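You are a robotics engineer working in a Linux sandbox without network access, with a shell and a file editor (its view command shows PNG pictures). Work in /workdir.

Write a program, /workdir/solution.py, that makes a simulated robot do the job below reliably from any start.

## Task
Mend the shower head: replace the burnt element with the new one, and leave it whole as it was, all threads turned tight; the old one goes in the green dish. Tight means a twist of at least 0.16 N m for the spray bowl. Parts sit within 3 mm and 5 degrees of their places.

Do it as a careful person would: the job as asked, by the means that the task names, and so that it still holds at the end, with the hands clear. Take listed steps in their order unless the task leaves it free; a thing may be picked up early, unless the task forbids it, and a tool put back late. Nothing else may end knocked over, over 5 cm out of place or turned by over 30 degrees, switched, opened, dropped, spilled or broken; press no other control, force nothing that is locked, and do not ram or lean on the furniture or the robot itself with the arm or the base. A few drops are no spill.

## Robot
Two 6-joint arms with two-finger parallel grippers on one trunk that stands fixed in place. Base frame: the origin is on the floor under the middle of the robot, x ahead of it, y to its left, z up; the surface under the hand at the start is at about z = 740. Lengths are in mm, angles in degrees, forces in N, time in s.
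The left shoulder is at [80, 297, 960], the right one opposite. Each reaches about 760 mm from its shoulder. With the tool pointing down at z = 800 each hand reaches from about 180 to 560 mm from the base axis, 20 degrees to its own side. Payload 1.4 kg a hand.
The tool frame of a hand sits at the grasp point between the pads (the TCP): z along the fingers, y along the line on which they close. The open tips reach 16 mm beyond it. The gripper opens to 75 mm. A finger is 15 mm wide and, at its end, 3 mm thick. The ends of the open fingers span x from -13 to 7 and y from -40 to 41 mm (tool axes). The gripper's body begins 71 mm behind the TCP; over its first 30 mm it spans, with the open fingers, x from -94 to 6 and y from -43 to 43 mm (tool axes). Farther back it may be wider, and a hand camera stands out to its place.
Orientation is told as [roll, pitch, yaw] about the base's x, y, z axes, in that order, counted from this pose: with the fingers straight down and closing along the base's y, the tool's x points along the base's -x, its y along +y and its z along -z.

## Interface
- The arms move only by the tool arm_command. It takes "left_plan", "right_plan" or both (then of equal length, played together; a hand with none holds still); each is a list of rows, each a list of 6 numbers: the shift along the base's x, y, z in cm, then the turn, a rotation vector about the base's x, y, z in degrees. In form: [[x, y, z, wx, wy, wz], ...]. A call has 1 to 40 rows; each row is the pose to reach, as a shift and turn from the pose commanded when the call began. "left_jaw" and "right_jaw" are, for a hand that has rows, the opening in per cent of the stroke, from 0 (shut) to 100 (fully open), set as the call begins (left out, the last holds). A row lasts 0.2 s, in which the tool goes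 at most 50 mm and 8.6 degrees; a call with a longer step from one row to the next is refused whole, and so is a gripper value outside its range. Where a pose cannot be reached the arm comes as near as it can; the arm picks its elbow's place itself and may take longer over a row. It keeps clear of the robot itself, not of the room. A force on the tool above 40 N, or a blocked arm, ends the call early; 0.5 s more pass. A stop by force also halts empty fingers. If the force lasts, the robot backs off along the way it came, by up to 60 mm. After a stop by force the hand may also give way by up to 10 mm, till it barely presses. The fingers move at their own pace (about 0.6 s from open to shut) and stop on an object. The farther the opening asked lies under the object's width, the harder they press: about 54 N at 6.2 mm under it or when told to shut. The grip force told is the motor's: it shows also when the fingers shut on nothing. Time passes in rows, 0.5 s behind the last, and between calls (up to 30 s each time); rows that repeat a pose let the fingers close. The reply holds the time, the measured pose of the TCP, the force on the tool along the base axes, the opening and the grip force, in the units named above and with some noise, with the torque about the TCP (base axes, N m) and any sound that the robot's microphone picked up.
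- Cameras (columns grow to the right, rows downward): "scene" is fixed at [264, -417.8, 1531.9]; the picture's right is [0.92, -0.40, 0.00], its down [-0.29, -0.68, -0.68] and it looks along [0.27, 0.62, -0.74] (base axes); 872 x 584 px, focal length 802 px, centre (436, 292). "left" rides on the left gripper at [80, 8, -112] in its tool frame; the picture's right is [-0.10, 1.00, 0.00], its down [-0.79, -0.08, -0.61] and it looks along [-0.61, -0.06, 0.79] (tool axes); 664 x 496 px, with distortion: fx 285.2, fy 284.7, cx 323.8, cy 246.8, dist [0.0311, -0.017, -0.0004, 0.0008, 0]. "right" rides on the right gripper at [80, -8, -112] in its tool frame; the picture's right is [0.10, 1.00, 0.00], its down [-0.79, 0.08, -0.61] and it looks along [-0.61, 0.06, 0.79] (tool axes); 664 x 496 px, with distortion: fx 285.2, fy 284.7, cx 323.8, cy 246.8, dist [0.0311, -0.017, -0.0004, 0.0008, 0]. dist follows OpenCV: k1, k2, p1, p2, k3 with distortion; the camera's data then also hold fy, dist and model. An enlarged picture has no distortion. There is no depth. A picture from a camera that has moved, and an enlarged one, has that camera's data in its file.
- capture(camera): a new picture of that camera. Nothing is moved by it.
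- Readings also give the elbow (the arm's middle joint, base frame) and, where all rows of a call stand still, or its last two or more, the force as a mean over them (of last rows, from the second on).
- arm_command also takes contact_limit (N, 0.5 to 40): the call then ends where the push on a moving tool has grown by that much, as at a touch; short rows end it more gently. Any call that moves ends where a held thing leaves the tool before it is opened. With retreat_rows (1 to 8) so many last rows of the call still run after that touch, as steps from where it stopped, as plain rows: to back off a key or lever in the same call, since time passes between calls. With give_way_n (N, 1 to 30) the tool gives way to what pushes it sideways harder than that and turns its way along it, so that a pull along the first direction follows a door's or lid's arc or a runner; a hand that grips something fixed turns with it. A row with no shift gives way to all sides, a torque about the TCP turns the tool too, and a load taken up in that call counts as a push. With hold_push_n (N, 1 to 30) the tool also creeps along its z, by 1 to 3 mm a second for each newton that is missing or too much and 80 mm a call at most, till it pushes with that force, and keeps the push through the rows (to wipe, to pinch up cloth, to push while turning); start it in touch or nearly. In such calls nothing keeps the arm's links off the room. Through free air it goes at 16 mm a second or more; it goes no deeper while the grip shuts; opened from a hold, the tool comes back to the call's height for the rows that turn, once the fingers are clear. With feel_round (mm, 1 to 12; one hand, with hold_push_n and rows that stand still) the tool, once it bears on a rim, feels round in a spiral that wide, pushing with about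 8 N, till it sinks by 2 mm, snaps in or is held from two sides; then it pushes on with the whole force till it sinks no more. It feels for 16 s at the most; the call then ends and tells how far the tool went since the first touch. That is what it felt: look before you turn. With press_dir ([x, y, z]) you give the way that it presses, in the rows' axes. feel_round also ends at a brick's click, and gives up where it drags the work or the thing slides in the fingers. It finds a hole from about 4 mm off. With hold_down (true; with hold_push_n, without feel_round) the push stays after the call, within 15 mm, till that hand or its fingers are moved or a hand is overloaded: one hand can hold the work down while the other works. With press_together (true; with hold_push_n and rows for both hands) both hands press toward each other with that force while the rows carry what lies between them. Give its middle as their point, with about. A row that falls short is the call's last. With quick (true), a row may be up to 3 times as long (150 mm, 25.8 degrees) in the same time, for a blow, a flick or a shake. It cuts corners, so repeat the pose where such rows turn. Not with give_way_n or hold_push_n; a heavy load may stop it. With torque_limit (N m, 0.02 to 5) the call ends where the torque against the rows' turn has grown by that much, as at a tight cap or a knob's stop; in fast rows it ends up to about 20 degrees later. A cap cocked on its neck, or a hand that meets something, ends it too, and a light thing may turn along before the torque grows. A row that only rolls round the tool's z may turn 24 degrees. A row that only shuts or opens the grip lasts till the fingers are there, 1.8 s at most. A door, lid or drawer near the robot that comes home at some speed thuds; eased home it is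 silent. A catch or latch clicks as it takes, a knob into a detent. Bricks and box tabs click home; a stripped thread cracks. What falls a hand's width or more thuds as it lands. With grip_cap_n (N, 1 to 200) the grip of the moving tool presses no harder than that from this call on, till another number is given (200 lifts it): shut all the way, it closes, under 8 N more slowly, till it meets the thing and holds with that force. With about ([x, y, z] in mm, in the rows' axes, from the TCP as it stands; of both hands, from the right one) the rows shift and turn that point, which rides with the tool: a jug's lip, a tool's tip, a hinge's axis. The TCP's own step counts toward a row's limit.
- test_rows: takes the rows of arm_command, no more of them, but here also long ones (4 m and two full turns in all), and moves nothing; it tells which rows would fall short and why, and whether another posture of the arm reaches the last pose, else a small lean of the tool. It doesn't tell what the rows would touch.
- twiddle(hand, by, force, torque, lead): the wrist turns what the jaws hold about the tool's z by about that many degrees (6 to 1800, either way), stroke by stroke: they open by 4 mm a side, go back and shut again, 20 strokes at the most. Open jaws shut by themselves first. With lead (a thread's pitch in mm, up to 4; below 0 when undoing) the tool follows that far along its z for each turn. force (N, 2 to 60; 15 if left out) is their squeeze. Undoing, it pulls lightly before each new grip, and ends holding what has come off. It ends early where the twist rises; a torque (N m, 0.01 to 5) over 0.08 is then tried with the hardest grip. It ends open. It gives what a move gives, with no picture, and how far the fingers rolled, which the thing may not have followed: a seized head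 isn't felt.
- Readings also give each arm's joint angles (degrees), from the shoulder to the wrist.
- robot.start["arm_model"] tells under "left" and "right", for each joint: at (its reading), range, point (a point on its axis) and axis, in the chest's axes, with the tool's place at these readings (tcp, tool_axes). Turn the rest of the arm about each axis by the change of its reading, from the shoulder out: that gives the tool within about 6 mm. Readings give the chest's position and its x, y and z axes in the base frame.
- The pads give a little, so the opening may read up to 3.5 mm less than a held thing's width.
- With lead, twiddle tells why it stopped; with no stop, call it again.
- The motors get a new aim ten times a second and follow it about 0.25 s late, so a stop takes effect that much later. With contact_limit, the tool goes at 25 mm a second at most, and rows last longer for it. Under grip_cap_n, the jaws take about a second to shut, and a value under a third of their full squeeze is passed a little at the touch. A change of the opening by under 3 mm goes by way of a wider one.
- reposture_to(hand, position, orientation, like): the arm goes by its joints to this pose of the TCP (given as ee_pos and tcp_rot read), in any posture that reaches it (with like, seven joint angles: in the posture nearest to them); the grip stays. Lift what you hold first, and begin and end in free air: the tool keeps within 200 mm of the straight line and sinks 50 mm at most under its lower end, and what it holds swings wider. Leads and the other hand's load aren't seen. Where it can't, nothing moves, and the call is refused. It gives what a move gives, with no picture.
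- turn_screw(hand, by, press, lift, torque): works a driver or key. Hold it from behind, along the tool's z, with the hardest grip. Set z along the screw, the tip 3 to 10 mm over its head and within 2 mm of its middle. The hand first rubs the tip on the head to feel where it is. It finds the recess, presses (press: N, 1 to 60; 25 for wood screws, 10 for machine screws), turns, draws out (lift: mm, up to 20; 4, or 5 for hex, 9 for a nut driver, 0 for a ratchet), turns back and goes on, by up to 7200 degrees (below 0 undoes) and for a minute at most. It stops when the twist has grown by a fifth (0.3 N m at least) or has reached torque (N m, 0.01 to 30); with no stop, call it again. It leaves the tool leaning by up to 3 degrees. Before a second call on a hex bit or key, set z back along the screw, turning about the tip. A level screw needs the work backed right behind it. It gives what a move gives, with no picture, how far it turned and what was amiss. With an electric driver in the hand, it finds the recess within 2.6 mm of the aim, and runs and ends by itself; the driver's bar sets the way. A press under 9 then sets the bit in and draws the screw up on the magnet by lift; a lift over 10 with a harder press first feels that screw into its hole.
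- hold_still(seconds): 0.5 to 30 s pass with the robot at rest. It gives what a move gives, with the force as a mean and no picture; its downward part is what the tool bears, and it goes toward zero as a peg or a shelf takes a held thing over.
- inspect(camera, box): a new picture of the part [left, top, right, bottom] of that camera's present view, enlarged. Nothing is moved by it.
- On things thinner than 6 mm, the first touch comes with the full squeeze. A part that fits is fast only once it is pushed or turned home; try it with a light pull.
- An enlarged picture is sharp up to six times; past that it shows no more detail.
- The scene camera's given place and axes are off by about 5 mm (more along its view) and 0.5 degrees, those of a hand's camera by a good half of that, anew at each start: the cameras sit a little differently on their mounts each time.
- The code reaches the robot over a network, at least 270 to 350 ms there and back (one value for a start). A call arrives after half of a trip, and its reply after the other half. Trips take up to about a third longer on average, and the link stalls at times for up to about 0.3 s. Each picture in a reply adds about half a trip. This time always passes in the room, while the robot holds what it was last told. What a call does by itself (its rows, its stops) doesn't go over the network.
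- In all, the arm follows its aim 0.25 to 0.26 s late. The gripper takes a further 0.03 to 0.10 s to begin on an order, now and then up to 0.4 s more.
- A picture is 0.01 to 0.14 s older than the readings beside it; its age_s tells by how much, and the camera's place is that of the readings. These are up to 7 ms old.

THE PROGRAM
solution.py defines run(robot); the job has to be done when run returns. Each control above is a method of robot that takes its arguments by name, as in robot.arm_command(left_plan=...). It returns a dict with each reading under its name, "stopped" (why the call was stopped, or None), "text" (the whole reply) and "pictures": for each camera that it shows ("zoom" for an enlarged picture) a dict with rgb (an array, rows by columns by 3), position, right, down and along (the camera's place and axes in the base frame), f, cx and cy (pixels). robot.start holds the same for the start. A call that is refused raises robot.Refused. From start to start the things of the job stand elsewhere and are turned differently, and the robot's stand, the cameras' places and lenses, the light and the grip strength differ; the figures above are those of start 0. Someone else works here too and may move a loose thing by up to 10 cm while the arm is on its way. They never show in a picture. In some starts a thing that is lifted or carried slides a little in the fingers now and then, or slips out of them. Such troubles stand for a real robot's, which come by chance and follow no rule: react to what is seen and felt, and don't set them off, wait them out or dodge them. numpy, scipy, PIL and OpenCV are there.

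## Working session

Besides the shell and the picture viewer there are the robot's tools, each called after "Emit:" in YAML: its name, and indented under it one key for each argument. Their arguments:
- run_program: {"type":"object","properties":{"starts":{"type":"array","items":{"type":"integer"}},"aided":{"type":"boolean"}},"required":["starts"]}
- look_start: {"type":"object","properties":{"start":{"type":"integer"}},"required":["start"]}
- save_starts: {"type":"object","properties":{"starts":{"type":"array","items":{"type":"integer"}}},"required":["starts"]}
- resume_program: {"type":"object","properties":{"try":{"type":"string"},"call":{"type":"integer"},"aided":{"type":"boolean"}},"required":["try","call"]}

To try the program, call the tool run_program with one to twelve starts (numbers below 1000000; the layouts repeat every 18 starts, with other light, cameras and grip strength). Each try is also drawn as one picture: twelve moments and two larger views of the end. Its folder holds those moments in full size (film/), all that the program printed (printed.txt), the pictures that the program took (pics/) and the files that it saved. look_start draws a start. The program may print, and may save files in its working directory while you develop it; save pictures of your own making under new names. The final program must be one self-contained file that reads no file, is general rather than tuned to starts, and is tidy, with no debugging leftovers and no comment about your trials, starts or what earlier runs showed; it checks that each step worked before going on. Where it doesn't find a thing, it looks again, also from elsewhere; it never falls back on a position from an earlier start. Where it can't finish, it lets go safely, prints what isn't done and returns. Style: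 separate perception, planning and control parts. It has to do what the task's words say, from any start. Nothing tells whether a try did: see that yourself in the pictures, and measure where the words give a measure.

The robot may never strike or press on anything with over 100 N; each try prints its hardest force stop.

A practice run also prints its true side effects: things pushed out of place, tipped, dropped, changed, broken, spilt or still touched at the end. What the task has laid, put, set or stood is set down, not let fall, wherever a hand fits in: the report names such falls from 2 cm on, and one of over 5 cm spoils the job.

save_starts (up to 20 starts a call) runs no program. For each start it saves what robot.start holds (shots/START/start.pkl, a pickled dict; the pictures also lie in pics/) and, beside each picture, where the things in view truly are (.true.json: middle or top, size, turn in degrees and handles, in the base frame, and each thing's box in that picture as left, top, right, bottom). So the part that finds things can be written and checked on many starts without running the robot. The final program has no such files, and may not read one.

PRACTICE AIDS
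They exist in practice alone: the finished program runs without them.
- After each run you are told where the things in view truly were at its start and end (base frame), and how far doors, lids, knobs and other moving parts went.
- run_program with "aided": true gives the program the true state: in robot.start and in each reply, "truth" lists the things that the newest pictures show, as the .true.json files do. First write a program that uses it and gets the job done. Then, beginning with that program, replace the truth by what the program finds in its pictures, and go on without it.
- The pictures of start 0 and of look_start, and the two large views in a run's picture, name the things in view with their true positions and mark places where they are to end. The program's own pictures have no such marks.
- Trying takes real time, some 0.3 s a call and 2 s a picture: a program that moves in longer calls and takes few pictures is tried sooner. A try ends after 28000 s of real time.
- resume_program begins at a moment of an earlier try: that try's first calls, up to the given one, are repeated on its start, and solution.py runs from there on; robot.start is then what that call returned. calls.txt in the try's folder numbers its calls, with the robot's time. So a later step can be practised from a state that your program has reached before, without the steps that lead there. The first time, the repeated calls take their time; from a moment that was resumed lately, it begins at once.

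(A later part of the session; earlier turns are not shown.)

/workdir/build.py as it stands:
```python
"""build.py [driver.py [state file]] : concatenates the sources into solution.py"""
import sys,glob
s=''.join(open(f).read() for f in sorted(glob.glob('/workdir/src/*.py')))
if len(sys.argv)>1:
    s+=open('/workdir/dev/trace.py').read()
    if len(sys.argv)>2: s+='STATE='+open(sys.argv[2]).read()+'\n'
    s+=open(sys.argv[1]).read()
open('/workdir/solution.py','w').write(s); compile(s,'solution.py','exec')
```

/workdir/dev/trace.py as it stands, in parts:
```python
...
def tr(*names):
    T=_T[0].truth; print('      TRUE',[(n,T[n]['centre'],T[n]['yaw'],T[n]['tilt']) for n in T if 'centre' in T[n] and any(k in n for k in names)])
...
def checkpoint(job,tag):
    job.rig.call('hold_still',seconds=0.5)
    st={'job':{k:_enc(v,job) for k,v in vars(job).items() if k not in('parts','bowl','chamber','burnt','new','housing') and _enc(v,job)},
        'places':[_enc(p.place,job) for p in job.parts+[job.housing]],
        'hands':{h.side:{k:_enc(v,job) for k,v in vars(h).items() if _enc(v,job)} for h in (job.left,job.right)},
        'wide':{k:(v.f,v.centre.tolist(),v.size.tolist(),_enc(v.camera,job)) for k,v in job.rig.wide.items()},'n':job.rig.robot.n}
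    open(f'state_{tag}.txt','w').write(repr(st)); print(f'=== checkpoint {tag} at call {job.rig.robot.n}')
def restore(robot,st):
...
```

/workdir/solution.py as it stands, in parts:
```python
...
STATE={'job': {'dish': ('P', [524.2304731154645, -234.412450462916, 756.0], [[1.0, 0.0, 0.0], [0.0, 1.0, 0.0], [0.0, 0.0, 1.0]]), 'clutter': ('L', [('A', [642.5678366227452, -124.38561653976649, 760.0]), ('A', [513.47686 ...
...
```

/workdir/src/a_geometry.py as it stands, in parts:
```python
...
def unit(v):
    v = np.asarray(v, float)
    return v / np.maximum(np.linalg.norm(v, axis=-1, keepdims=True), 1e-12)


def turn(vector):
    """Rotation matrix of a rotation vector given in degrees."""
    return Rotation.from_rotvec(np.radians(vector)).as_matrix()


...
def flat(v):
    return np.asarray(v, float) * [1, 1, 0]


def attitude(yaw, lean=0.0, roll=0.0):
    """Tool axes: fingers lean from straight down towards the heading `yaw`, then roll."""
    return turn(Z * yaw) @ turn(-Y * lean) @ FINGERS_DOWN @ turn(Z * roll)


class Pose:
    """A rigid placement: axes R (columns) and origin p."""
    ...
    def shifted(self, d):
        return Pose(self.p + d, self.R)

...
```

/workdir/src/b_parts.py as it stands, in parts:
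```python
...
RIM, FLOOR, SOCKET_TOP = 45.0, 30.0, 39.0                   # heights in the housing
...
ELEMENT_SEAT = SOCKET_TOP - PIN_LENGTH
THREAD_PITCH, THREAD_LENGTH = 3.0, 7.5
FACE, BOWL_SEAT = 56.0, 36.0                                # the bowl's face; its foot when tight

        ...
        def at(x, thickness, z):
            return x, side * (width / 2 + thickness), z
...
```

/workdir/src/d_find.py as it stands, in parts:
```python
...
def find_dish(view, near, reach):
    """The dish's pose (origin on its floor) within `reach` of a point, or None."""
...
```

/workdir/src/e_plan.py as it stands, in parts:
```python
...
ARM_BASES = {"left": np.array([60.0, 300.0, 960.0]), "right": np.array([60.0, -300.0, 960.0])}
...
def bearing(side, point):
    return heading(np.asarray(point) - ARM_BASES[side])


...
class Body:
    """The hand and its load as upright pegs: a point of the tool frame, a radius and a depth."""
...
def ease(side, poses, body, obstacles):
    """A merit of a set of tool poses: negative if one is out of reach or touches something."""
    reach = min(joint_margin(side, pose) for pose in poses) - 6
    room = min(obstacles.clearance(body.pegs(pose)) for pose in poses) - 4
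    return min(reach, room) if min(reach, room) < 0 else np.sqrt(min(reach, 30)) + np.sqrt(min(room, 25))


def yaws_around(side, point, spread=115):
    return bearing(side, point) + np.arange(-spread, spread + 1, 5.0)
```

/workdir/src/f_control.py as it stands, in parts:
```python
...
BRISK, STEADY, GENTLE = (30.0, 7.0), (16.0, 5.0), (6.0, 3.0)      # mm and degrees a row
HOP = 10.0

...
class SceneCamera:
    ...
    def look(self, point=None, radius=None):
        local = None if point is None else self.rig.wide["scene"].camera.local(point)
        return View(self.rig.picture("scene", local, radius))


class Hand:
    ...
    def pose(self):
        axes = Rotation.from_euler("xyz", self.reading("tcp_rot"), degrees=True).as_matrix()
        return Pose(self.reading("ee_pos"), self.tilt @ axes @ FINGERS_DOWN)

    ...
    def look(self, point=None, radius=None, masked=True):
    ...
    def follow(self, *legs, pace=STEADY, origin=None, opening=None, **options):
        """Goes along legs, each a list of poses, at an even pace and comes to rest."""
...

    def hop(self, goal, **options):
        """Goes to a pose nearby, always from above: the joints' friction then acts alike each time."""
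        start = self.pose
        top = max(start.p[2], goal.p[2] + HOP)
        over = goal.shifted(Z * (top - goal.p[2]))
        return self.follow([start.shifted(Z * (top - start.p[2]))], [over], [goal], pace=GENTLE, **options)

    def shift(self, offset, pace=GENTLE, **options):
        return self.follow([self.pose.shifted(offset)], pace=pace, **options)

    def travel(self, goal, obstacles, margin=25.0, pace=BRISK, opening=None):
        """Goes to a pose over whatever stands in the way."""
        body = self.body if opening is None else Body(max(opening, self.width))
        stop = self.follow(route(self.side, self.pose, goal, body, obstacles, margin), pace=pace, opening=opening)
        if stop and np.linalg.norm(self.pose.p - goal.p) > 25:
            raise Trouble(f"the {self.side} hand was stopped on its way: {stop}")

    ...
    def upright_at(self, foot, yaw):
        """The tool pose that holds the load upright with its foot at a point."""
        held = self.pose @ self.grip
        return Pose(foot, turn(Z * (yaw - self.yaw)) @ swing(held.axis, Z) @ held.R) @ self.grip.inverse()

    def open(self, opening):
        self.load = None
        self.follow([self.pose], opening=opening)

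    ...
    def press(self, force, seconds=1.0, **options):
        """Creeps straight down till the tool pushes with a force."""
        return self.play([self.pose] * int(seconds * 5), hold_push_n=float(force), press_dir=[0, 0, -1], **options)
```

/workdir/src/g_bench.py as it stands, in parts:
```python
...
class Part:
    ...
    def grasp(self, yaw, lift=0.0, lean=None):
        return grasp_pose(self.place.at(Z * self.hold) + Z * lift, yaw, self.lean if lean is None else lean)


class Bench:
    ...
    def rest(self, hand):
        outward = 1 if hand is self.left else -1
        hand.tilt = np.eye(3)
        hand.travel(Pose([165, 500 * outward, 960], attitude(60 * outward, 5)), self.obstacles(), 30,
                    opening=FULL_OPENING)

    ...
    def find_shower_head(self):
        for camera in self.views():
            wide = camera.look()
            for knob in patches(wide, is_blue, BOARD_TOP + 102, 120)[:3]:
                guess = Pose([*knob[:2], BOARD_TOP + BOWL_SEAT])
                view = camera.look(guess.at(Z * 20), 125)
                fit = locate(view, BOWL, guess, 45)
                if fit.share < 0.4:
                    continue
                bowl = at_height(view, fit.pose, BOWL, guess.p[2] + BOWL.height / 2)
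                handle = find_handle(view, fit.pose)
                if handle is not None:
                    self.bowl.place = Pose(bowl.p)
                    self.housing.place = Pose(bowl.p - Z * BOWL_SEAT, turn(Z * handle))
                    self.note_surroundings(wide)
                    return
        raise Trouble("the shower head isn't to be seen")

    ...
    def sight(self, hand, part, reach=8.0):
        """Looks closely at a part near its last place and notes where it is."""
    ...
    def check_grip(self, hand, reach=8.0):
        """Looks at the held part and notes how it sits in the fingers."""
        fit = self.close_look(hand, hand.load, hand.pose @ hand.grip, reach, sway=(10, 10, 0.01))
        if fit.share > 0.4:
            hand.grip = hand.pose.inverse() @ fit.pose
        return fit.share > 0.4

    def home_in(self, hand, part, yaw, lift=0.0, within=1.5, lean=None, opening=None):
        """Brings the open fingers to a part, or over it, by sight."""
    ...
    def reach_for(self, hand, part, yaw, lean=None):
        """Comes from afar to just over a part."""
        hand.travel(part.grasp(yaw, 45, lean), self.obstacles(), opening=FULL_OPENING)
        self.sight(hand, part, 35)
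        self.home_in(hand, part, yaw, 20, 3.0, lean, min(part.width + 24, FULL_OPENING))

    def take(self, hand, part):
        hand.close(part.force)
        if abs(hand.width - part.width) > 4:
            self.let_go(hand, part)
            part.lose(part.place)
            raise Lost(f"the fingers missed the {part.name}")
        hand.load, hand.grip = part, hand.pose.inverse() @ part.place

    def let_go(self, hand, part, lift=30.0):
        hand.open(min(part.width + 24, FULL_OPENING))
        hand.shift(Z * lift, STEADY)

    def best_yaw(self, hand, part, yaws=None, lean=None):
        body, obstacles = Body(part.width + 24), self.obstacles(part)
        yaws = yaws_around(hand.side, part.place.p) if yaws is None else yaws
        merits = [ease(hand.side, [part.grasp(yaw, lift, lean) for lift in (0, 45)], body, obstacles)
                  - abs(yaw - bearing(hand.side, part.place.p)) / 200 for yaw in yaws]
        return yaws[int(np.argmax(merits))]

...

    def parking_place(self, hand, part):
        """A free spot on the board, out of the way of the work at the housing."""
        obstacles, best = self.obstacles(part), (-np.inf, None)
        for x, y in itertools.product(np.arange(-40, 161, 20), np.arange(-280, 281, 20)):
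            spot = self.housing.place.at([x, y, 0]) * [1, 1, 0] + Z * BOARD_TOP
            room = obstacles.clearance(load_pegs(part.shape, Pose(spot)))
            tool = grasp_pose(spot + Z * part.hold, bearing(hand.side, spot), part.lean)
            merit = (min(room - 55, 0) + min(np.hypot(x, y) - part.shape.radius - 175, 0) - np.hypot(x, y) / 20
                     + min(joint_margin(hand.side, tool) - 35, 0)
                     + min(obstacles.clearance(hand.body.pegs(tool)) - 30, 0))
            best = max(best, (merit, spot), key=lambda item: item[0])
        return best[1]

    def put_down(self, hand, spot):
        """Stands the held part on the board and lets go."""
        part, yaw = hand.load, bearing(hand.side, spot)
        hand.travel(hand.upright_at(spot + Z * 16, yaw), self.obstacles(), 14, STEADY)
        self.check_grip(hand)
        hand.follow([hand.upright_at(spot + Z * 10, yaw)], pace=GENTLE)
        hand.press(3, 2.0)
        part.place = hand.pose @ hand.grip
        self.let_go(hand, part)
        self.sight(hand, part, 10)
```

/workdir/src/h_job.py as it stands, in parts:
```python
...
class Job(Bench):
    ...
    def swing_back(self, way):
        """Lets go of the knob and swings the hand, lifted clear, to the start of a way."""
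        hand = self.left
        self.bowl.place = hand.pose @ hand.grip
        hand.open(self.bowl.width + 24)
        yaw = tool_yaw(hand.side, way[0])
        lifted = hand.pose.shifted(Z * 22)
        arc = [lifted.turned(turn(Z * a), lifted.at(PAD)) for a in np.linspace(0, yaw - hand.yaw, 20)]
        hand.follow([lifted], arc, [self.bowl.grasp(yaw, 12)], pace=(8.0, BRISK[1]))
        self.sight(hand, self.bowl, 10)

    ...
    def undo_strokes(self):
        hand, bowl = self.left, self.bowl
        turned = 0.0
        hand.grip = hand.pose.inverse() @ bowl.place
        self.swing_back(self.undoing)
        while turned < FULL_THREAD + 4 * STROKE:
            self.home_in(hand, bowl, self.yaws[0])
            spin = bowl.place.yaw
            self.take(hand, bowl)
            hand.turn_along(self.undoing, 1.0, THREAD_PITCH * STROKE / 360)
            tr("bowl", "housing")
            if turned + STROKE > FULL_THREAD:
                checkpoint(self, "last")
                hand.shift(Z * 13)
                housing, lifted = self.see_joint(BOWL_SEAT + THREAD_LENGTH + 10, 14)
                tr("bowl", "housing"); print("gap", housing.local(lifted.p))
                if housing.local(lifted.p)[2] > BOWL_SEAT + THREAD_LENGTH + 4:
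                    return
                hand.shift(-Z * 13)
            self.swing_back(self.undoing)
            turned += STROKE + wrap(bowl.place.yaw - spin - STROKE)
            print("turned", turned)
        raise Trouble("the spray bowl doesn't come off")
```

```bash
cd /workdir && python - <<'EOF'
p='src/f_control.py'; s=open(p).read()
old=s[s.index("    def hop(self"):s.index("    def shift(self")]
new='''    def hop(self, goal, *before, pace=GENTLE, **options):
        """Goes to a pose nearby, always with the same descent: the joints' friction then acts alike."""
        up = HOP * unit(Z - 0.25 * unit(flat(goal.p - ARM_BASES[self.side])))
        start = before[-1][-1] if before else self.pose
        rise = [start.shifted(Z * max(goal.p[2] + up[2] - start.p[2], 0))]
        descent = [[goal.shifted(up * share)] for share in (1, 0.55, 0.25, 0.1, 0)]
        return self.follow(*before, rise, *descent, pace=pace, **options)

'''
s=s.replace(old,new).replace("HOP = 10.0","HOP = 12.0")
open(p,'w').write(s)

p='src/g_bench.py'; s=open(p).read()
s=s.replace('''                    self.housing.place = Pose(bowl.p - Z * BOWL_SEAT, turn(Z * handle))
''','''                    self.housing.place = Pose(bowl.p - Z * BOWL_SEAT, turn(Z * handle))
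                    self.chamber.place = self.housing.place.shifted(Z * FLOOR)
                    self.burnt.place = self.housing.place.shifted(Z * ELEMENT_SEAT)
''')
old=s[s.index("    def best_yaw(self"):s.index("    def parking_place(")]
new='''    def best_grasp(self, hand, part, yaws=None):
        """The easiest yaw and lean to take a standing part with, and their merit."""
        body, obstacles = Body(part.width + 24), self.obstacles(part, *self.inside(part))
        ahead = bearing(hand.side, part.place.p)
        options = itertools.product(yaws_around(hand.side, part.place.p) if yaws is None else yaws,
                                    np.arange(part.lean, 55, 6))
        return max((ease(hand.side, [part.grasp(yaw, lift, lean) for lift in (0, 55)], body, obstacles)
                    - abs(yaw - ahead) / 200 - (lean - part.lean) / 40, yaw, lean) for yaw, lean in options)

    def inside(self, part):
        """The parts that stand within another."""
        return [other for other in self.parts if other.place and other.shape.radius < part.shape.radius
                and np.linalg.norm(flat(other.place.p - part.place.p)) < part.shape.radius]

    def fetch(self, hand, part, yaws=None):
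        """Takes hold of a part that stands somewhere."""
        if hand.load is not part:
            _, yaw, lean = self.best_grasp(hand, part, yaws)
            self.reach_for(hand, part, yaw, lean)
            self.home_in(hand, part, yaw, lean=lean)
            self.take(hand, part)

'''
s=s.replace(old,new)
s=s.replace("hand.follow([hand.upright_at(spot + Z * 10, yaw)], pace=GENTLE)\n        hand.press(3, 2.0)","hand.follow([hand.upright_at(spot + Z * 10, yaw)], pace=GENTLE)\n        hand.press(3, 3.0)")
open(p,'w').write(s)

p='src/e_plan.py'; s=open(p).read()
s=s.replace("np.sqrt(min(reach, 30))","np.sqrt(min(reach, 40))")
open(p,'w').write(s)

p='src/h_job.py'; s=open(p).read()
s=s.replace("hand.follow([lifted], arc, [self.bowl.grasp(yaw, 12)], pace=(8.0, BRISK[1]))","hand.hop(self.bowl.grasp(yaw, 12), [lifted], arc, pace=(8.0, BRISK[1]))")
s=s.replace("hand.shift(Z * 13)","hand.shift(Z * 18)").replace("hand.shift(-Z * 13)","hand.shift(-Z * 18)")
s+='''
    def park_bowl(self):
        hand = self.left
        hand.follow([hand.upright_at((hand.pose @ hand.grip).p + Z * 40, bearing(hand.side, hand.pose.p))])
        self.put_down(hand, self.parking_place(hand, self.bowl))

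    def park_chamber(self):
        hand = self.left
        self.rest(self.right)
        self.fetch(hand, self.chamber)
        tr("chamber", "housing")
        hand.shift(Z * 66)
        tr("chamber", "housing")
        self.put_down(hand, self.parking_place(hand, self.chamber))

    def brace(self, hand):
        """Holds the housing down with the shut fingers laid on its rim."""
        yaw = bearing(hand.side, self.housing.place.p)
        axes = attitude(yaw, 50, 90 if hand is self.right else -90)

        def over_rim(lift):
            tip = self.housing.place.at(Z * (RIM + lift)) - 38 * turn(Z * yaw) @ X
            return Pose(tip - axes @ Z * FINGERTIP, axes)
        hand.travel(over_rim(60), self.obstacles(), opening=0)
        for lift, reach in ((22, 30), (6, 8)):
            self.sight(hand, self.housing, reach)
            hand.hop(over_rim(lift), pace=STEADY)
        hand.press(15, 3.0, hold_down=True)

    def pull_burnt(self):
        burnt = self.burnt
        hand, helper = (self.left, self.right) if self.housing.place.p[1] > 120 else (self.right, self.left)
        self.rest(hand)
        self.brace(helper)
        tr("housing")
        apart = bearing(helper.side, burnt.place.p) + np.arange(80, 131, 5) * (1 if hand is self.right else -1)
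        self.fetch(hand, burnt, apart)
        hand.shift(Z * 45)
        tr("burnt", "housing")
        helper.shift(Z * 30, STEADY)
        self.rest(helper)

    def discard_burnt(self):
        hand = self.left if self.left.load else self.right
        for _ in range(4):
            hand.travel(hand.upright_at(self.dish.p + Z * 50, bearing(hand.side, self.dish.p)), self.obstacles(), 18)
            aimed = self.dish
            fit = find_dish(hand.look(), self.dish.p, 120)
            print("dish", fit.pose.p, fit.share)
            self.dish = fit.pose
            if np.linalg.norm(self.dish.p - aimed.p) < 15:
                break
        hand.follow([hand.upright_at(self.dish.p + Z * 12, bearing(hand.side, self.dish.p))])
        hand.press(2, 3.0)
        tr("burnt", "dish")
        self.let_go(hand, self.burnt, 50)
        hand.look()
        tr("burnt", "dish")
        self.burnt.place = None
        self.rest(hand)
'''
open(p,'w').write(s)
p='src/b_parts.py'; s=open(p).read()
s=s.replace("FACE, BOWL_SEAT =","FINGERTIP = 16.0                                            # beyond the tool's origin\nFACE, BOWL_SEAT =")
open(p,'w').write(s)
EOF
cat > dev/x1.py <<'EOF'
def run(robot):
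    j=restore(robot,STATE); L=j.left
    j.chamber.place=j.housing.place.shifted(Z*FLOOR); j.burnt.place=j.housing.place.shifted(Z*ELEMENT_SEAT)
    j.park_bowl(); tr('bowl','housing')
    j.park_chamber(); tr('chamber','housing')
    checkpoint(j,'open')
    j.pull_burnt()
    checkpoint(j,'pulled')
    j.discard_burnt()
    checkpoint(j,'discarded')
    _,yaw,lean=j.best_grasp(L,j.new)
    j.reach_for(L,j.new,yaw,lean)
    L.look(j.new.place.at(Z*8),25)
    checkpoint(j,'atnew')
    j.home_in(L,j.new,yaw,lean=lean)
    L.look(j.new.place.at(Z*8),25); tr('new')
    j.take(L,j.new); L.shift(Z*25); j.check_grip(L); tr('new')
    L.look((L.pose@L.grip).at(Z*8),25)
    checkpoint(j,'holding')
EOF
python build.py dev/x1.py runs/018_start14/state_free.txt
```

```text
(no output)
```

Emit:
resume_program:
  try: "018_start14"
  call: 135
  aided: true

```text
start 14: the program crashed; ended at 433 s after 58 calls; force stops 0; side effects: none; picture: runs/021_start14/film.png
truly, at the start (base frame, mm): new element middle [433.0, -92.0, 776.0], turned 23.0 degrees; spray bowl middle [525.0, 40.0, 824.0], turned -90.0 degrees; scrap dish top [525.0, -225.0, 756.0], turned -90.0 degrees; green dish middle [525.0, -225.0, 763.0], turned -90.0 degrees; shower housing middle [556.0, 40.0, 774.0], turned -90.0 degrees; shower work board middle [585.0, 40.0, 761.0], turned -90.0 degrees
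truly, at the end (base frame, mm): heating chamber middle [475.0, 226.0, 780.0], turned -70.0 degrees; new element middle [433.0, -92.0, 776.0], turned 23.0 degrees; spray bowl middle [629.0, 232.0, 788.0], turned 111.0 degrees; burnt element middle [503.0, -201.0, 772.0], turned -129.0 degrees; scrap dish top [525.0, -225.0, 756.0], turned -90.0 degrees
-0.7] Tz=0.08 w=30.7 g=41.3 
[184] capture {'camera': 'right'}
dish [ 518.2 -225.4  756. ] 0.7236941710825132
[185] t=416.1 arm_ right 4 [ -1.3   8.7 -31.   -3.   -2.2   0.1]  -> p=[514.0, -227.3, 822.1] r=[-2.0, -32.3, 9.8] F=[-0.7, 0.4, 1.1] Tz=0.03 w=30.7 g=40.8 
[186] t=420.0 arm_ right 15 [0. 0. 0. 0. 0. 0.] {'hold_push_n': 2.0, 'press_dir': [0, 0, -1]} -> p=[514.3, -227.4, 797.8] r=[-2.1, -32.2, 9.8] F=[-0.1, -0.8, 0.4] Tz=0.05 w=30.7 g=41.1 
      TRUE [('burnt element', [519.0, -225.0, 784.0], -131.0, 2), ('green dish', [526.0, -225.0, 763.0], -90.0, 0)]
[187] t=421.5 arm_ right 2 [0. 0. 0. 0. 0. 0.] {'right_jaw': 73.33333333333333} -> p=[514.9, -227.5, 797.9] r=[-2.1, -32.5, 9.7] F=[0.4, -0.7, 1.4] Tz=0.03 w=54.7 g=0.0 
[188] t=423.4 arm_ right 5 [ 0.  0. 50.  0.  0.  0.]  -> p=[517.8, -225.9, 844.9] r=[-2.1, -33.1, 9.9] F=[-0.1, -0.8, -1.4] Tz=0.03 w=54.7 g=0.0 
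[189] capture {'camera': 'right'}
      TRUE [('burnt element', [503.0, -201.0, 772.0], -129.0, 90), ('green dish', [525.0, -225.0, 763.0], -90.0, 0)]
[190] t=428.6 arm_ right 19 [-352.4 -274.1  115.1   14.6   26.   -67.8] {'right_jaw': 100.0} -> p=[164.1, -502.7, 962.7] r=[-0.7, -5.5, -61.1] F=[-0.9, 2.9, -1.6] Tz=-0.06 w=75.0 g=0.1 
[191] t=430.0 hold left   {'seconds': 0.5} -> p=[163.7, 503.9, 955.0] r=[1.4, -5.7, 60.2] F=[0.2, -0.2, -0.7] Tz=0.02 w=75.0 g=0.1 
=== checkpoint discarded at call 191
[192] t=431.9 arm_ left 25 [ 266.3 -598.2 -109.8    5.1  -55.6 -100.5] {'left_jaw': 100.0} -> p=[189.2, 434.6, 856.9] r=[1.3, -9.7, 47.3] F=[0.4, 1.3, -0.7] Tz=-0.08 w=75.0 g=0.1 ["left hand out of reach, approached as far as the arm can: row 5 (row 5: the arm would meet the robot's body; short by 17.0 mm and 3.0 degrees)"]
[193] inspect {'camera': 'left', 'box': [0, 0, 664, 496]}
      fit ELEMENT p=[ 431.7 -127.6  729.4] d=[ -2.7 -28.7 -22.6] tilt=[ 0.   0.  57.3] yaw=0.0 share=0.00 n=0
Traceback (most recent call last):
  File "solution.py", line 1333, in run
    j.reach_for(L,j.new,yaw,lean)
    ~~~~~~~~~~~^^^^^^^^^^^^^^^^^^
  File "solution.py", line 1017, in reach_for
    self.sight(hand, part, 35)
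    ~~~~~~~~~~^^^^^^^^^^^^^^^^
  File "solution.py", line 992, in sight
    raise Lost(f"the {part.name} isn't where it was")
<run_path>.Lost: the new element isn't where it was
```

```bash
cd /workdir && grep -v "inspect" runs/021_start14/printed.txt | cut -c1-230
```

```text
[136] t=305.1 arm_ left 14 [  1.7   3.4  40.2   1.5   2.1 -60.6]  -> p=[517.4, 32.3, 918.7] r=[-1.4, -31.1, -28.4] F=[-0.8, -0.1, -2.7] Tz=0.04 w=33.1 g=38.7 
[137] t=310.1 arm_ left 19 [111.5 200.1 -75.6  -0.4  -1.5  22.5]  -> p=[629.4, 230.2, 848.5] r=[-1.4, -32.9, -6.7] F=[-6.6, -0.2, -0.4] Tz=-0.02 w=33.1 g=38.6 
      fit BOWL p=[632.8 229.9 774.6] d=[-1.  -1.5  1.2] tilt=[-1.1  0.5 57.3] yaw=172.0 share=0.68 n=234
      dots p=[632.5 229.9 774.2] tilt=[-0.2  0.3] yaw=172.4 share=1.00 n=90
[139] t=313.2 arm_ left 4 [  0.4   3.1 -12.2   0.3   0.2   0.9]  -> p=[626.5, 232.8, 837.0] r=[-1.3, -32.2, -6.5] F=[-0.9, -0.2, 0.7] Tz=0.01 w=33.1 g=38.4 
[140] t=317.0 arm_ left 15 [0. 0. 0. 0. 0. 0.] {'hold_push_n': 3.0, 'press_dir': [0, 0, -1]} -> p=[627.0, 233.2, 829.2] r=[-1.3, -32.2, -6.5] F=[-1.9, 0.0, 8.6] Tz=0.04 w=33.1 g=38.3 
[141] t=318.5 arm_ left 2 [0. 0. 0. 0. 0. 0.] {'left_jaw': 76.0} -> p=[628.6, 233.1, 826.6] r=[-1.2, -32.8, -6.5] F=[0.3, 0.3, 1.1] Tz=-0.01 w=57.0 g=0.1 
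[142] t=320.0 arm_ left 3 [ 0.  0. 30.  0.  0.  0.]  -> p=[631.3, 233.3, 851.9] r=[-1.2, -33.0, -6.4] F=[0.2, -0.5, -1.0] Tz=-0.02 w=57.0 g=0.0 
      fit BOWL p=[631.  233.2 756.8] d=[1.7 0.3 2. ] tilt=[-2.   0.  57.3] yaw=172.7 share=0.71 n=293
      dots p=[631.3 233.1 756.3] tilt=[-1.4 -0.1] yaw=172.8 share=0.97 n=102
      TRUE [('spray bowl', [629.0, 232.0, 788.0], 111.0, 0), ('shower housing', [556.0, 40.0, 774.0], -90.0, 0)]
[144] t=325.7 arm_ right 17 [-171.5 -400.8  -38.3    7.5   34.7  -92.8] {'right_jaw': 100.0} -> p=[164.6, -499.4, 959.8] r=[-0.1, -5.3, -60.3] F=[-0.6, 1.3, -0.9] Tz=0.01 w=74.5 g=0.1 
[145] t=329.0 arm_ left 10 [-111.7 -203.9   27.4    0.8    1.3  -23.4] {'left_jaw': 100.0} -> p=[516.5, 29.7, 878.7] r=[-1.1, -31.1, -30.0] F=[2.4, -1.4, -1.4] Tz=-0.01 w=75.1 g=0.1 
      fit CHAMBER p=[522.6  36.4 787.7] d=[-0.3  8.7  5.7] tilt=[ 0.7  1.1 57.3] yaw=2.9 share=0.87 n=202
[147] t=332.8 arm_ left 9 [  3.3  10.5 -18.   -0.6  -0.3   0.1] {'left_jaw': 100.0} -> p=[519.3, 40.7, 866.2] r=[-1.1, -31.5, -28.9] F=[-1.4, -0.3, 0.7] Tz=0.03 w=75.1 g=0.1 
      fit CHAMBER p=[523.7  38.1 786.2] d=[ 0.   0.1 -1.7] tilt=[ 0.3 -0.1 57.3] yaw=2.9 share=0.87 n=290
[149] t=336.2 arm_ left 7 [ 0.7 -0.9 -7.1 -0.3  0.4 -1. ] {'left_jaw': 100.0} -> p=[520.9, 39.7, 859.0] r=[-1.7, -31.4, -29.5] F=[-0.9, -1.2, 1.0] Tz=0.06 w=75.1 g=0.0 
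      fit CHAMBER p=[523.5  37.5 786.3] d=[-0.6 -0.5  0.1] tilt=[ 0.  -0.1 57.3] yaw=2.9 share=0.84 n=280
[151] t=339.7 arm_ left 8 [ -1.2  -0.5 -19.9   0.2   0.1  -0.1]  -> p=[520.6, 40.3, 837.5] r=[-1.7, -31.4, -29.8] F=[-4.6, 1.8, 0.6] Tz=0.03 w=75.1 g=0.2 
      fit CHAMBER p=[523.9  37.4 786.7] d=[0.3 0.1 0.5] tilt=[-0.1  0.1 57.3] yaw=2.9 share=0.83 n=283
[153] t=343.4 arm_ left 9 [-0.5 -0.6  1.7  0.1 -0.   0.2]  -> p=[518.6, 39.7, 839.9] r=[-1.7, -31.1, -29.9] F=[-2.1, 0.6, 1.7] Tz=-0.02 w=75.1 g=0.1 
      fit CHAMBER p=[523.1  36.6 786.4] d=[-0.7 -0.9 -0.4] tilt=[-0.  -0.  57.3] yaw=2.9 share=0.82 n=277
[155] t=346.5 arm_ left 2 [0. 0. 0. 0. 0. 0.] {'grip_cap_n': 30.0, 'left_jaw': 0.0} -> p=[519.8, 39.1, 838.3] r=[-1.7, -31.4, -29.9] F=[0.3, -0.2, 1.7] Tz=-0.05 w=52.8 g=27.9 
      TRUE [('heating chamber', [525.0, 41.0, 810.0], -90.0, 0), ('shower housing', [556.0, 40.0, 774.0], -90.0, 0)]
[156] t=349.8 arm_ left 12 [ 0.  0. 66.  0.  0.  0.]  -> p=[519.7, 38.0, 900.2] r=[-1.7, -31.2, -30.1] F=[-0.3, 0.6, -1.2] Tz=-0.04 w=52.8 g=27.5 
      TRUE [('heating chamber', [525.0, 40.0, 870.0], -90.0, 0), ('shower housing', [556.0, 40.0, 774.0], -90.0, 0)]
[157] t=354.4 arm_ left 16 [-50.8 188.6 -80.3  -0.1  -0.2  20.7]  -> p=[466.1, 228.8, 821.0] r=[-1.1, -30.8, -9.7] F=[2.2, -0.9, -1.2] Tz=-0.01 w=52.8 g=27.6 
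      fit CHAMBER p=[470.2 229.1 769.9] d=[-0.2  0.7  0.2] tilt=[-0.1 -0.8 57.3] yaw=23.4 share=0.86 n=213
[159] t=356.9 arm_ left 3 [ 2.7 -3.  -7.8 -0.8  0.1  0. ]  -> p=[469.1, 227.3, 816.0] r=[-1.7, -30.9, -9.6] F=[-3.2, -0.5, 1.0] Tz=-0.01 w=52.8 g=28.0 
[160] t=360.7 arm_ left 15 [0. 0. 0. 0. 0. 0.] {'hold_push_n': 3.0, 'press_dir': [0, 0, -1]} -> p=[470.3, 226.7, 806.2] r=[-1.7, -31.1, -9.6] F=[0.8, -0.8, 3.3] Tz=0.03 w=52.8 g=27.9 
[161] t=362.2 arm_ left 2 [0. 0. 0. 0. 0. 0.] {'left_jaw': 100.0} -> p=[470.4, 226.9, 805.5] r=[-2.0, -31.1, -9.5] F=[-0.5, -0.3, 0.3] Tz=0.03 w=74.9 g=0.0 
[162] t=363.6 arm_ left 3 [ 0.  0. 30.  0.  0.  0.]  -> p=[473.6, 225.2, 832.4] r=[-2.0, -31.7, -9.6] F=[1.3, -0.8, -1.8] Tz=-0.04 w=74.9 g=0.1 
      fit CHAMBER p=[475.1 226.4 755.4] d=[ 0.8 -0.1  0.9] tilt=[-0.4 -0.7 57.3] yaw=23.2 share=0.75 n=245
      TRUE [('heating chamber', [475.0, 227.0, 780.0], -70.0, 0), ('shower housing', [556.0, 40.0, 774.0], -90.0, 0)]
[164] t=366.0 hold left   {'seconds': 0.5} -> p=[473.6, 225.0, 832.9] r=[-2.0, -31.7, -9.6] F=[2.1, -1.5, -1.3] Tz=-0.04 w=74.9 g=0.1 
=== checkpoint open at call 164
[165] t=367.2 arm_ right 2 [ 0.9 -1.1  0.5  0.1 -0.   0.2] {'right_jaw': 100.0} -> p=[165.1, -499.1, 959.2] r=[0.0, -5.0, -60.1] F=[-2.1, 2.4, -1.8] Tz=-0.04 w=74.5 g=0.2 
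[166] t=371.3 arm_ left 14 [   6.  -171.9   34.4  -57.4    6.3   50.9] {'left_jaw': 0.0} -> p=[475.8, 53.9, 869.2] r=[-50.4, -0.3, 60.3] F=[0.3, 0.2, 1.3] Tz=-0.05 w=0.0 g=31.8 
      fit HOUSING p=[522.5  36.6 758.2] d=[-0.4  9.   6.2] tilt=[ 0.5  0.9 57.3] yaw=2.9 share=0.86 n=407
[168] t=374.9 arm_ left 8 [  4.4  10.8 -33.9  -1.8   0.3  -0.7]  -> p=[481.6, 65.9, 834.4] r=[-50.9, 1.8, 60.4] F=[-2.4, 0.9, 1.5] Tz=0.06 w=0.0 g=31.7 
      fit HOUSING p=[523.9  38.4 758.2] d=[ 0.3 -0.  -0.1] tilt=[-0.  -0.1 57.3] yaw=2.9 share=0.82 n=442
[170] t=378.4 arm_ left 7 [ -0.8  -0.8 -15.    0.1  -0.5  -0.8]  -> p=[481.1, 65.4, 820.0] r=[-51.3, 1.5, 60.1] F=[-1.8, 0.5, 2.0] Tz=0.02 w=0.0 g=30.9 
[171] t=382.3 arm_ left 15 [0. 0. 0. 0. 0. 0.] {'hold_push_n': 15.0, 'press_dir': [0, 0, -1], 'hold_down': True} -> p=[492.8, 53.8, 801.9] r=[-58.3, 1.8, 57.9] F=[-9.9, 7.6, 15.4] Tz=0.13 w=0.0 g=31.4 
      TRUE [('shower housing', [557.0, 39.0, 774.0], -90.0, 0)]
[172] t=388.2 arm_ right 24 [354.5 523.7 -81.6  -3.3 -35.9 106.5] {'right_jaw': 100.0} -> p=[520.2, 23.9, 880.2] r=[-0.3, -36.1, 49.2] F=[-5.2, -3.6, -0.4] Tz=-0.07 w=74.5 g=0.1 
      fit ELEMENT p=[526.   28.8 774.1] d=[ 3.1  1.1 -8.9] tilt=[ 3.5  2.7 57.1] yaw=2.8 share=0.79 n=144
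[174] t=392.7 arm_ right 11 [  9.4   6.5 -35.1  -2.5   3.8   0.4] {'right_jaw': 73.33333333333333} -> p=[528.8, 29.0, 845.1] r=[1.3, -31.1, 49.1] F=[-0.6, 0.1, 2.2] Tz=-0.08 w=54.5 g=0.1 
      fit ELEMENT p=[533.4  31.7 776.6] d=[ 1.  -2.   1.6] tilt=[ 0.2 -0.1 57.3] yaw=2.9 share=0.90 n=280
[176] t=396.3 arm_ right 8 [  1.7  -0.5 -18.2   0.6  -0.3  -0.4]  -> p=[529.5, 28.2, 826.5] r=[1.3, -31.4, 49.0] F=[-2.9, -1.4, 1.2] Tz=-0.02 w=54.5 g=0.0 
      fit ELEMENT p=[533.8  31.1 776.8] d=[ 0.2 -0.5  0.2] tilt=[-0.1 -0.1 57.3] yaw=2.9 share=0.91 n=280
[178] t=399.7 arm_ right 2 [0. 0. 0. 0. 0. 0.] {'grip_cap_n': 45.0, 'right_jaw': 0.0} -> p=[530.7, 27.6, 826.0] r=[1.2, -31.5, 49.0] F=[-5.9, -3.7, 1.8] Tz=-0.04 w=30.7 g=41.2 ['heard: pop']
[179] t=402.4 arm_ right 9 [ 0.  0. 45.  0.  0.  0.]  -> p=[531.9, 28.8, 866.2] r=[1.3, -31.7, 49.0] F=[2.4, 1.6, -1.9] Tz=-0.03 w=30.7 g=41.4 
      TRUE [('burnt element', [528.0, 41.0, 847.0], -90.0, 0), ('shower housing', [558.0, 40.0, 774.0], -90.0, 0)]
[180] t=403.9 arm_ left 3 [ 0.  0. 30.  0.  0.  0.]  -> p=[485.4, 60.5, 809.0] r=[-53.7, 1.7, 59.3] F=[3.3, -1.4, -1.3] Tz=-0.02 w=0.0 g=30.5 
[181] t=409.4 arm_ left 23 [-320.4  439.5  151.    32.5   43.2    2.2] {'left_jaw': 100.0} -> p=[164.3, 503.3, 954.3] r=[1.3, -5.8, 60.4] F=[-1.5, -2.6, -1.7] Tz=0.04 w=75.0 g=0.0 
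[182] t=410.8 hold left   {'seconds': 0.5} -> p=[163.8, 503.4, 954.7] r=[1.4, -5.7, 60.3] F=[0.0, -1.8, -1.4] Tz=0.03 w=75.0 g=0.1 
=== checkpoint pulled at call 182
[183] t=413.8 arm_ right 11 [ -13.2 -263.6  -16.5   -0.3    0.7  -41.8]  -> p=[514.9, -234.9, 848.0] r=[1.6, -30.1, 8.1] F=[3.5, 0.7, -0.7] Tz=0.08 w=30.7 g=41.3 
[184] capture {'camera': 'right'}
dish [ 518.2 -225.4  756. ] 0.7236941710825132
[185] t=416.1 arm_ right 4 [ -1.3   8.7 -31.   -3.   -2.2   0.1]  -> p=[514.0, -227.3, 822.1] r=[-2.0, -32.3, 9.8] F=[-0.7, 0.4, 1.1] Tz=0.03 w=30.7 g=40.8 
[186] t=420.0 arm_ right 15 [0. 0. 0. 0. 0. 0.] {'hold_push_n': 2.0, 'press_dir': [0, 0, -1]} -> p=[514.3, -227.4, 797.8] r=[-2.1, -32.2, 9.8] F=[-0.1, -0.8, 0.4] Tz=0.05 w=30.7 g=41.1 
      TRUE [('burnt element', [519.0, -225.0, 784.0], -131.0, 2), ('green dish', [526.0, -225.0, 763.0], -90.0, 0)]
[187] t=421.5 arm_ right 2 [0. 0. 0. 0. 0. 0.] {'right_jaw': 73.33333333333333} -> p=[514.9, -227.5, 797.9] r=[-2.1, -32.5, 9.7] F=[0.4, -0.7, 1.4] Tz=0.03 w=54.7 g=0.0 
[188] t=423.4 arm_ right 5 [ 0.  0. 50.  0.  0.  0.]  -> p=[517.8, -225.9, 844.9] r=[-2.1, -33.1, 9.9] F=[-0.1, -0.8, -1.4] Tz=0.03 w=54.7 g=0.0 
[189] capture {'camera': 'right'}
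      TRUE [('burnt element', [503.0, -201.0, 772.0], -129.0, 90), ('green dish', [525.0, -225.0, 763.0], -90.0, 0)]
[190] t=428.6 arm_ right 19 [-352.4 -274.1  115.1   14.6   26.   -67.8] {'right_jaw': 100.0} -> p=[164.1, -502.7, 962.7] r=[-0.7, -5.5, -61.1] F=[-0.9, 2.9, -1.6] Tz=-0.06 w=75.0 g=0.1 
[191] t=430.0 hold left   {'seconds': 0.5} -> p=[163.7, 503.9, 955.0] r=[1.4, -5.7, 60.2] F=[0.2, -0.2, -0.7] Tz=0.02 w=75.0 g=0.1 
=== checkpoint discarded at call 191
[192] t=431.9 arm_ left 25 [ 266.3 -598.2 -109.8    5.1  -55.6 -100.5] {'left_jaw': 100.0} -> p=[189.2, 434.6, 856.9] r=[1.3, -9.7, 47.3] F=[0.4, 1.3, -0.7] Tz=-0.08 w=75.0 g=0.1 ["left hand out of reach, approached as far as the 
      fit ELEMENT p=[ 431.7 -127.6  729.4] d=[ -2.7 -28.7 -22.6] tilt=[ 0.   0.  57.3] yaw=0.0 share=0.00 n=0
Traceback (most recent call last):
  File "solution.py", line 1333, in run
    j.reach_for(L,j.new,yaw,lean)
    ~~~~~~~~~~~^^^^^^^^^^^^^^^^^^
  File "solution.py", line 1017, in reach_for
    self.sight(hand, part, 35)
    ~~~~~~~~~~^^^^^^^^^^^^^^^^
  File "solution.py", line 992, in sight
    raise Lost(f"the {part.name} isn't where it was")
<run_path>.Lost: the new element isn't where it was
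```

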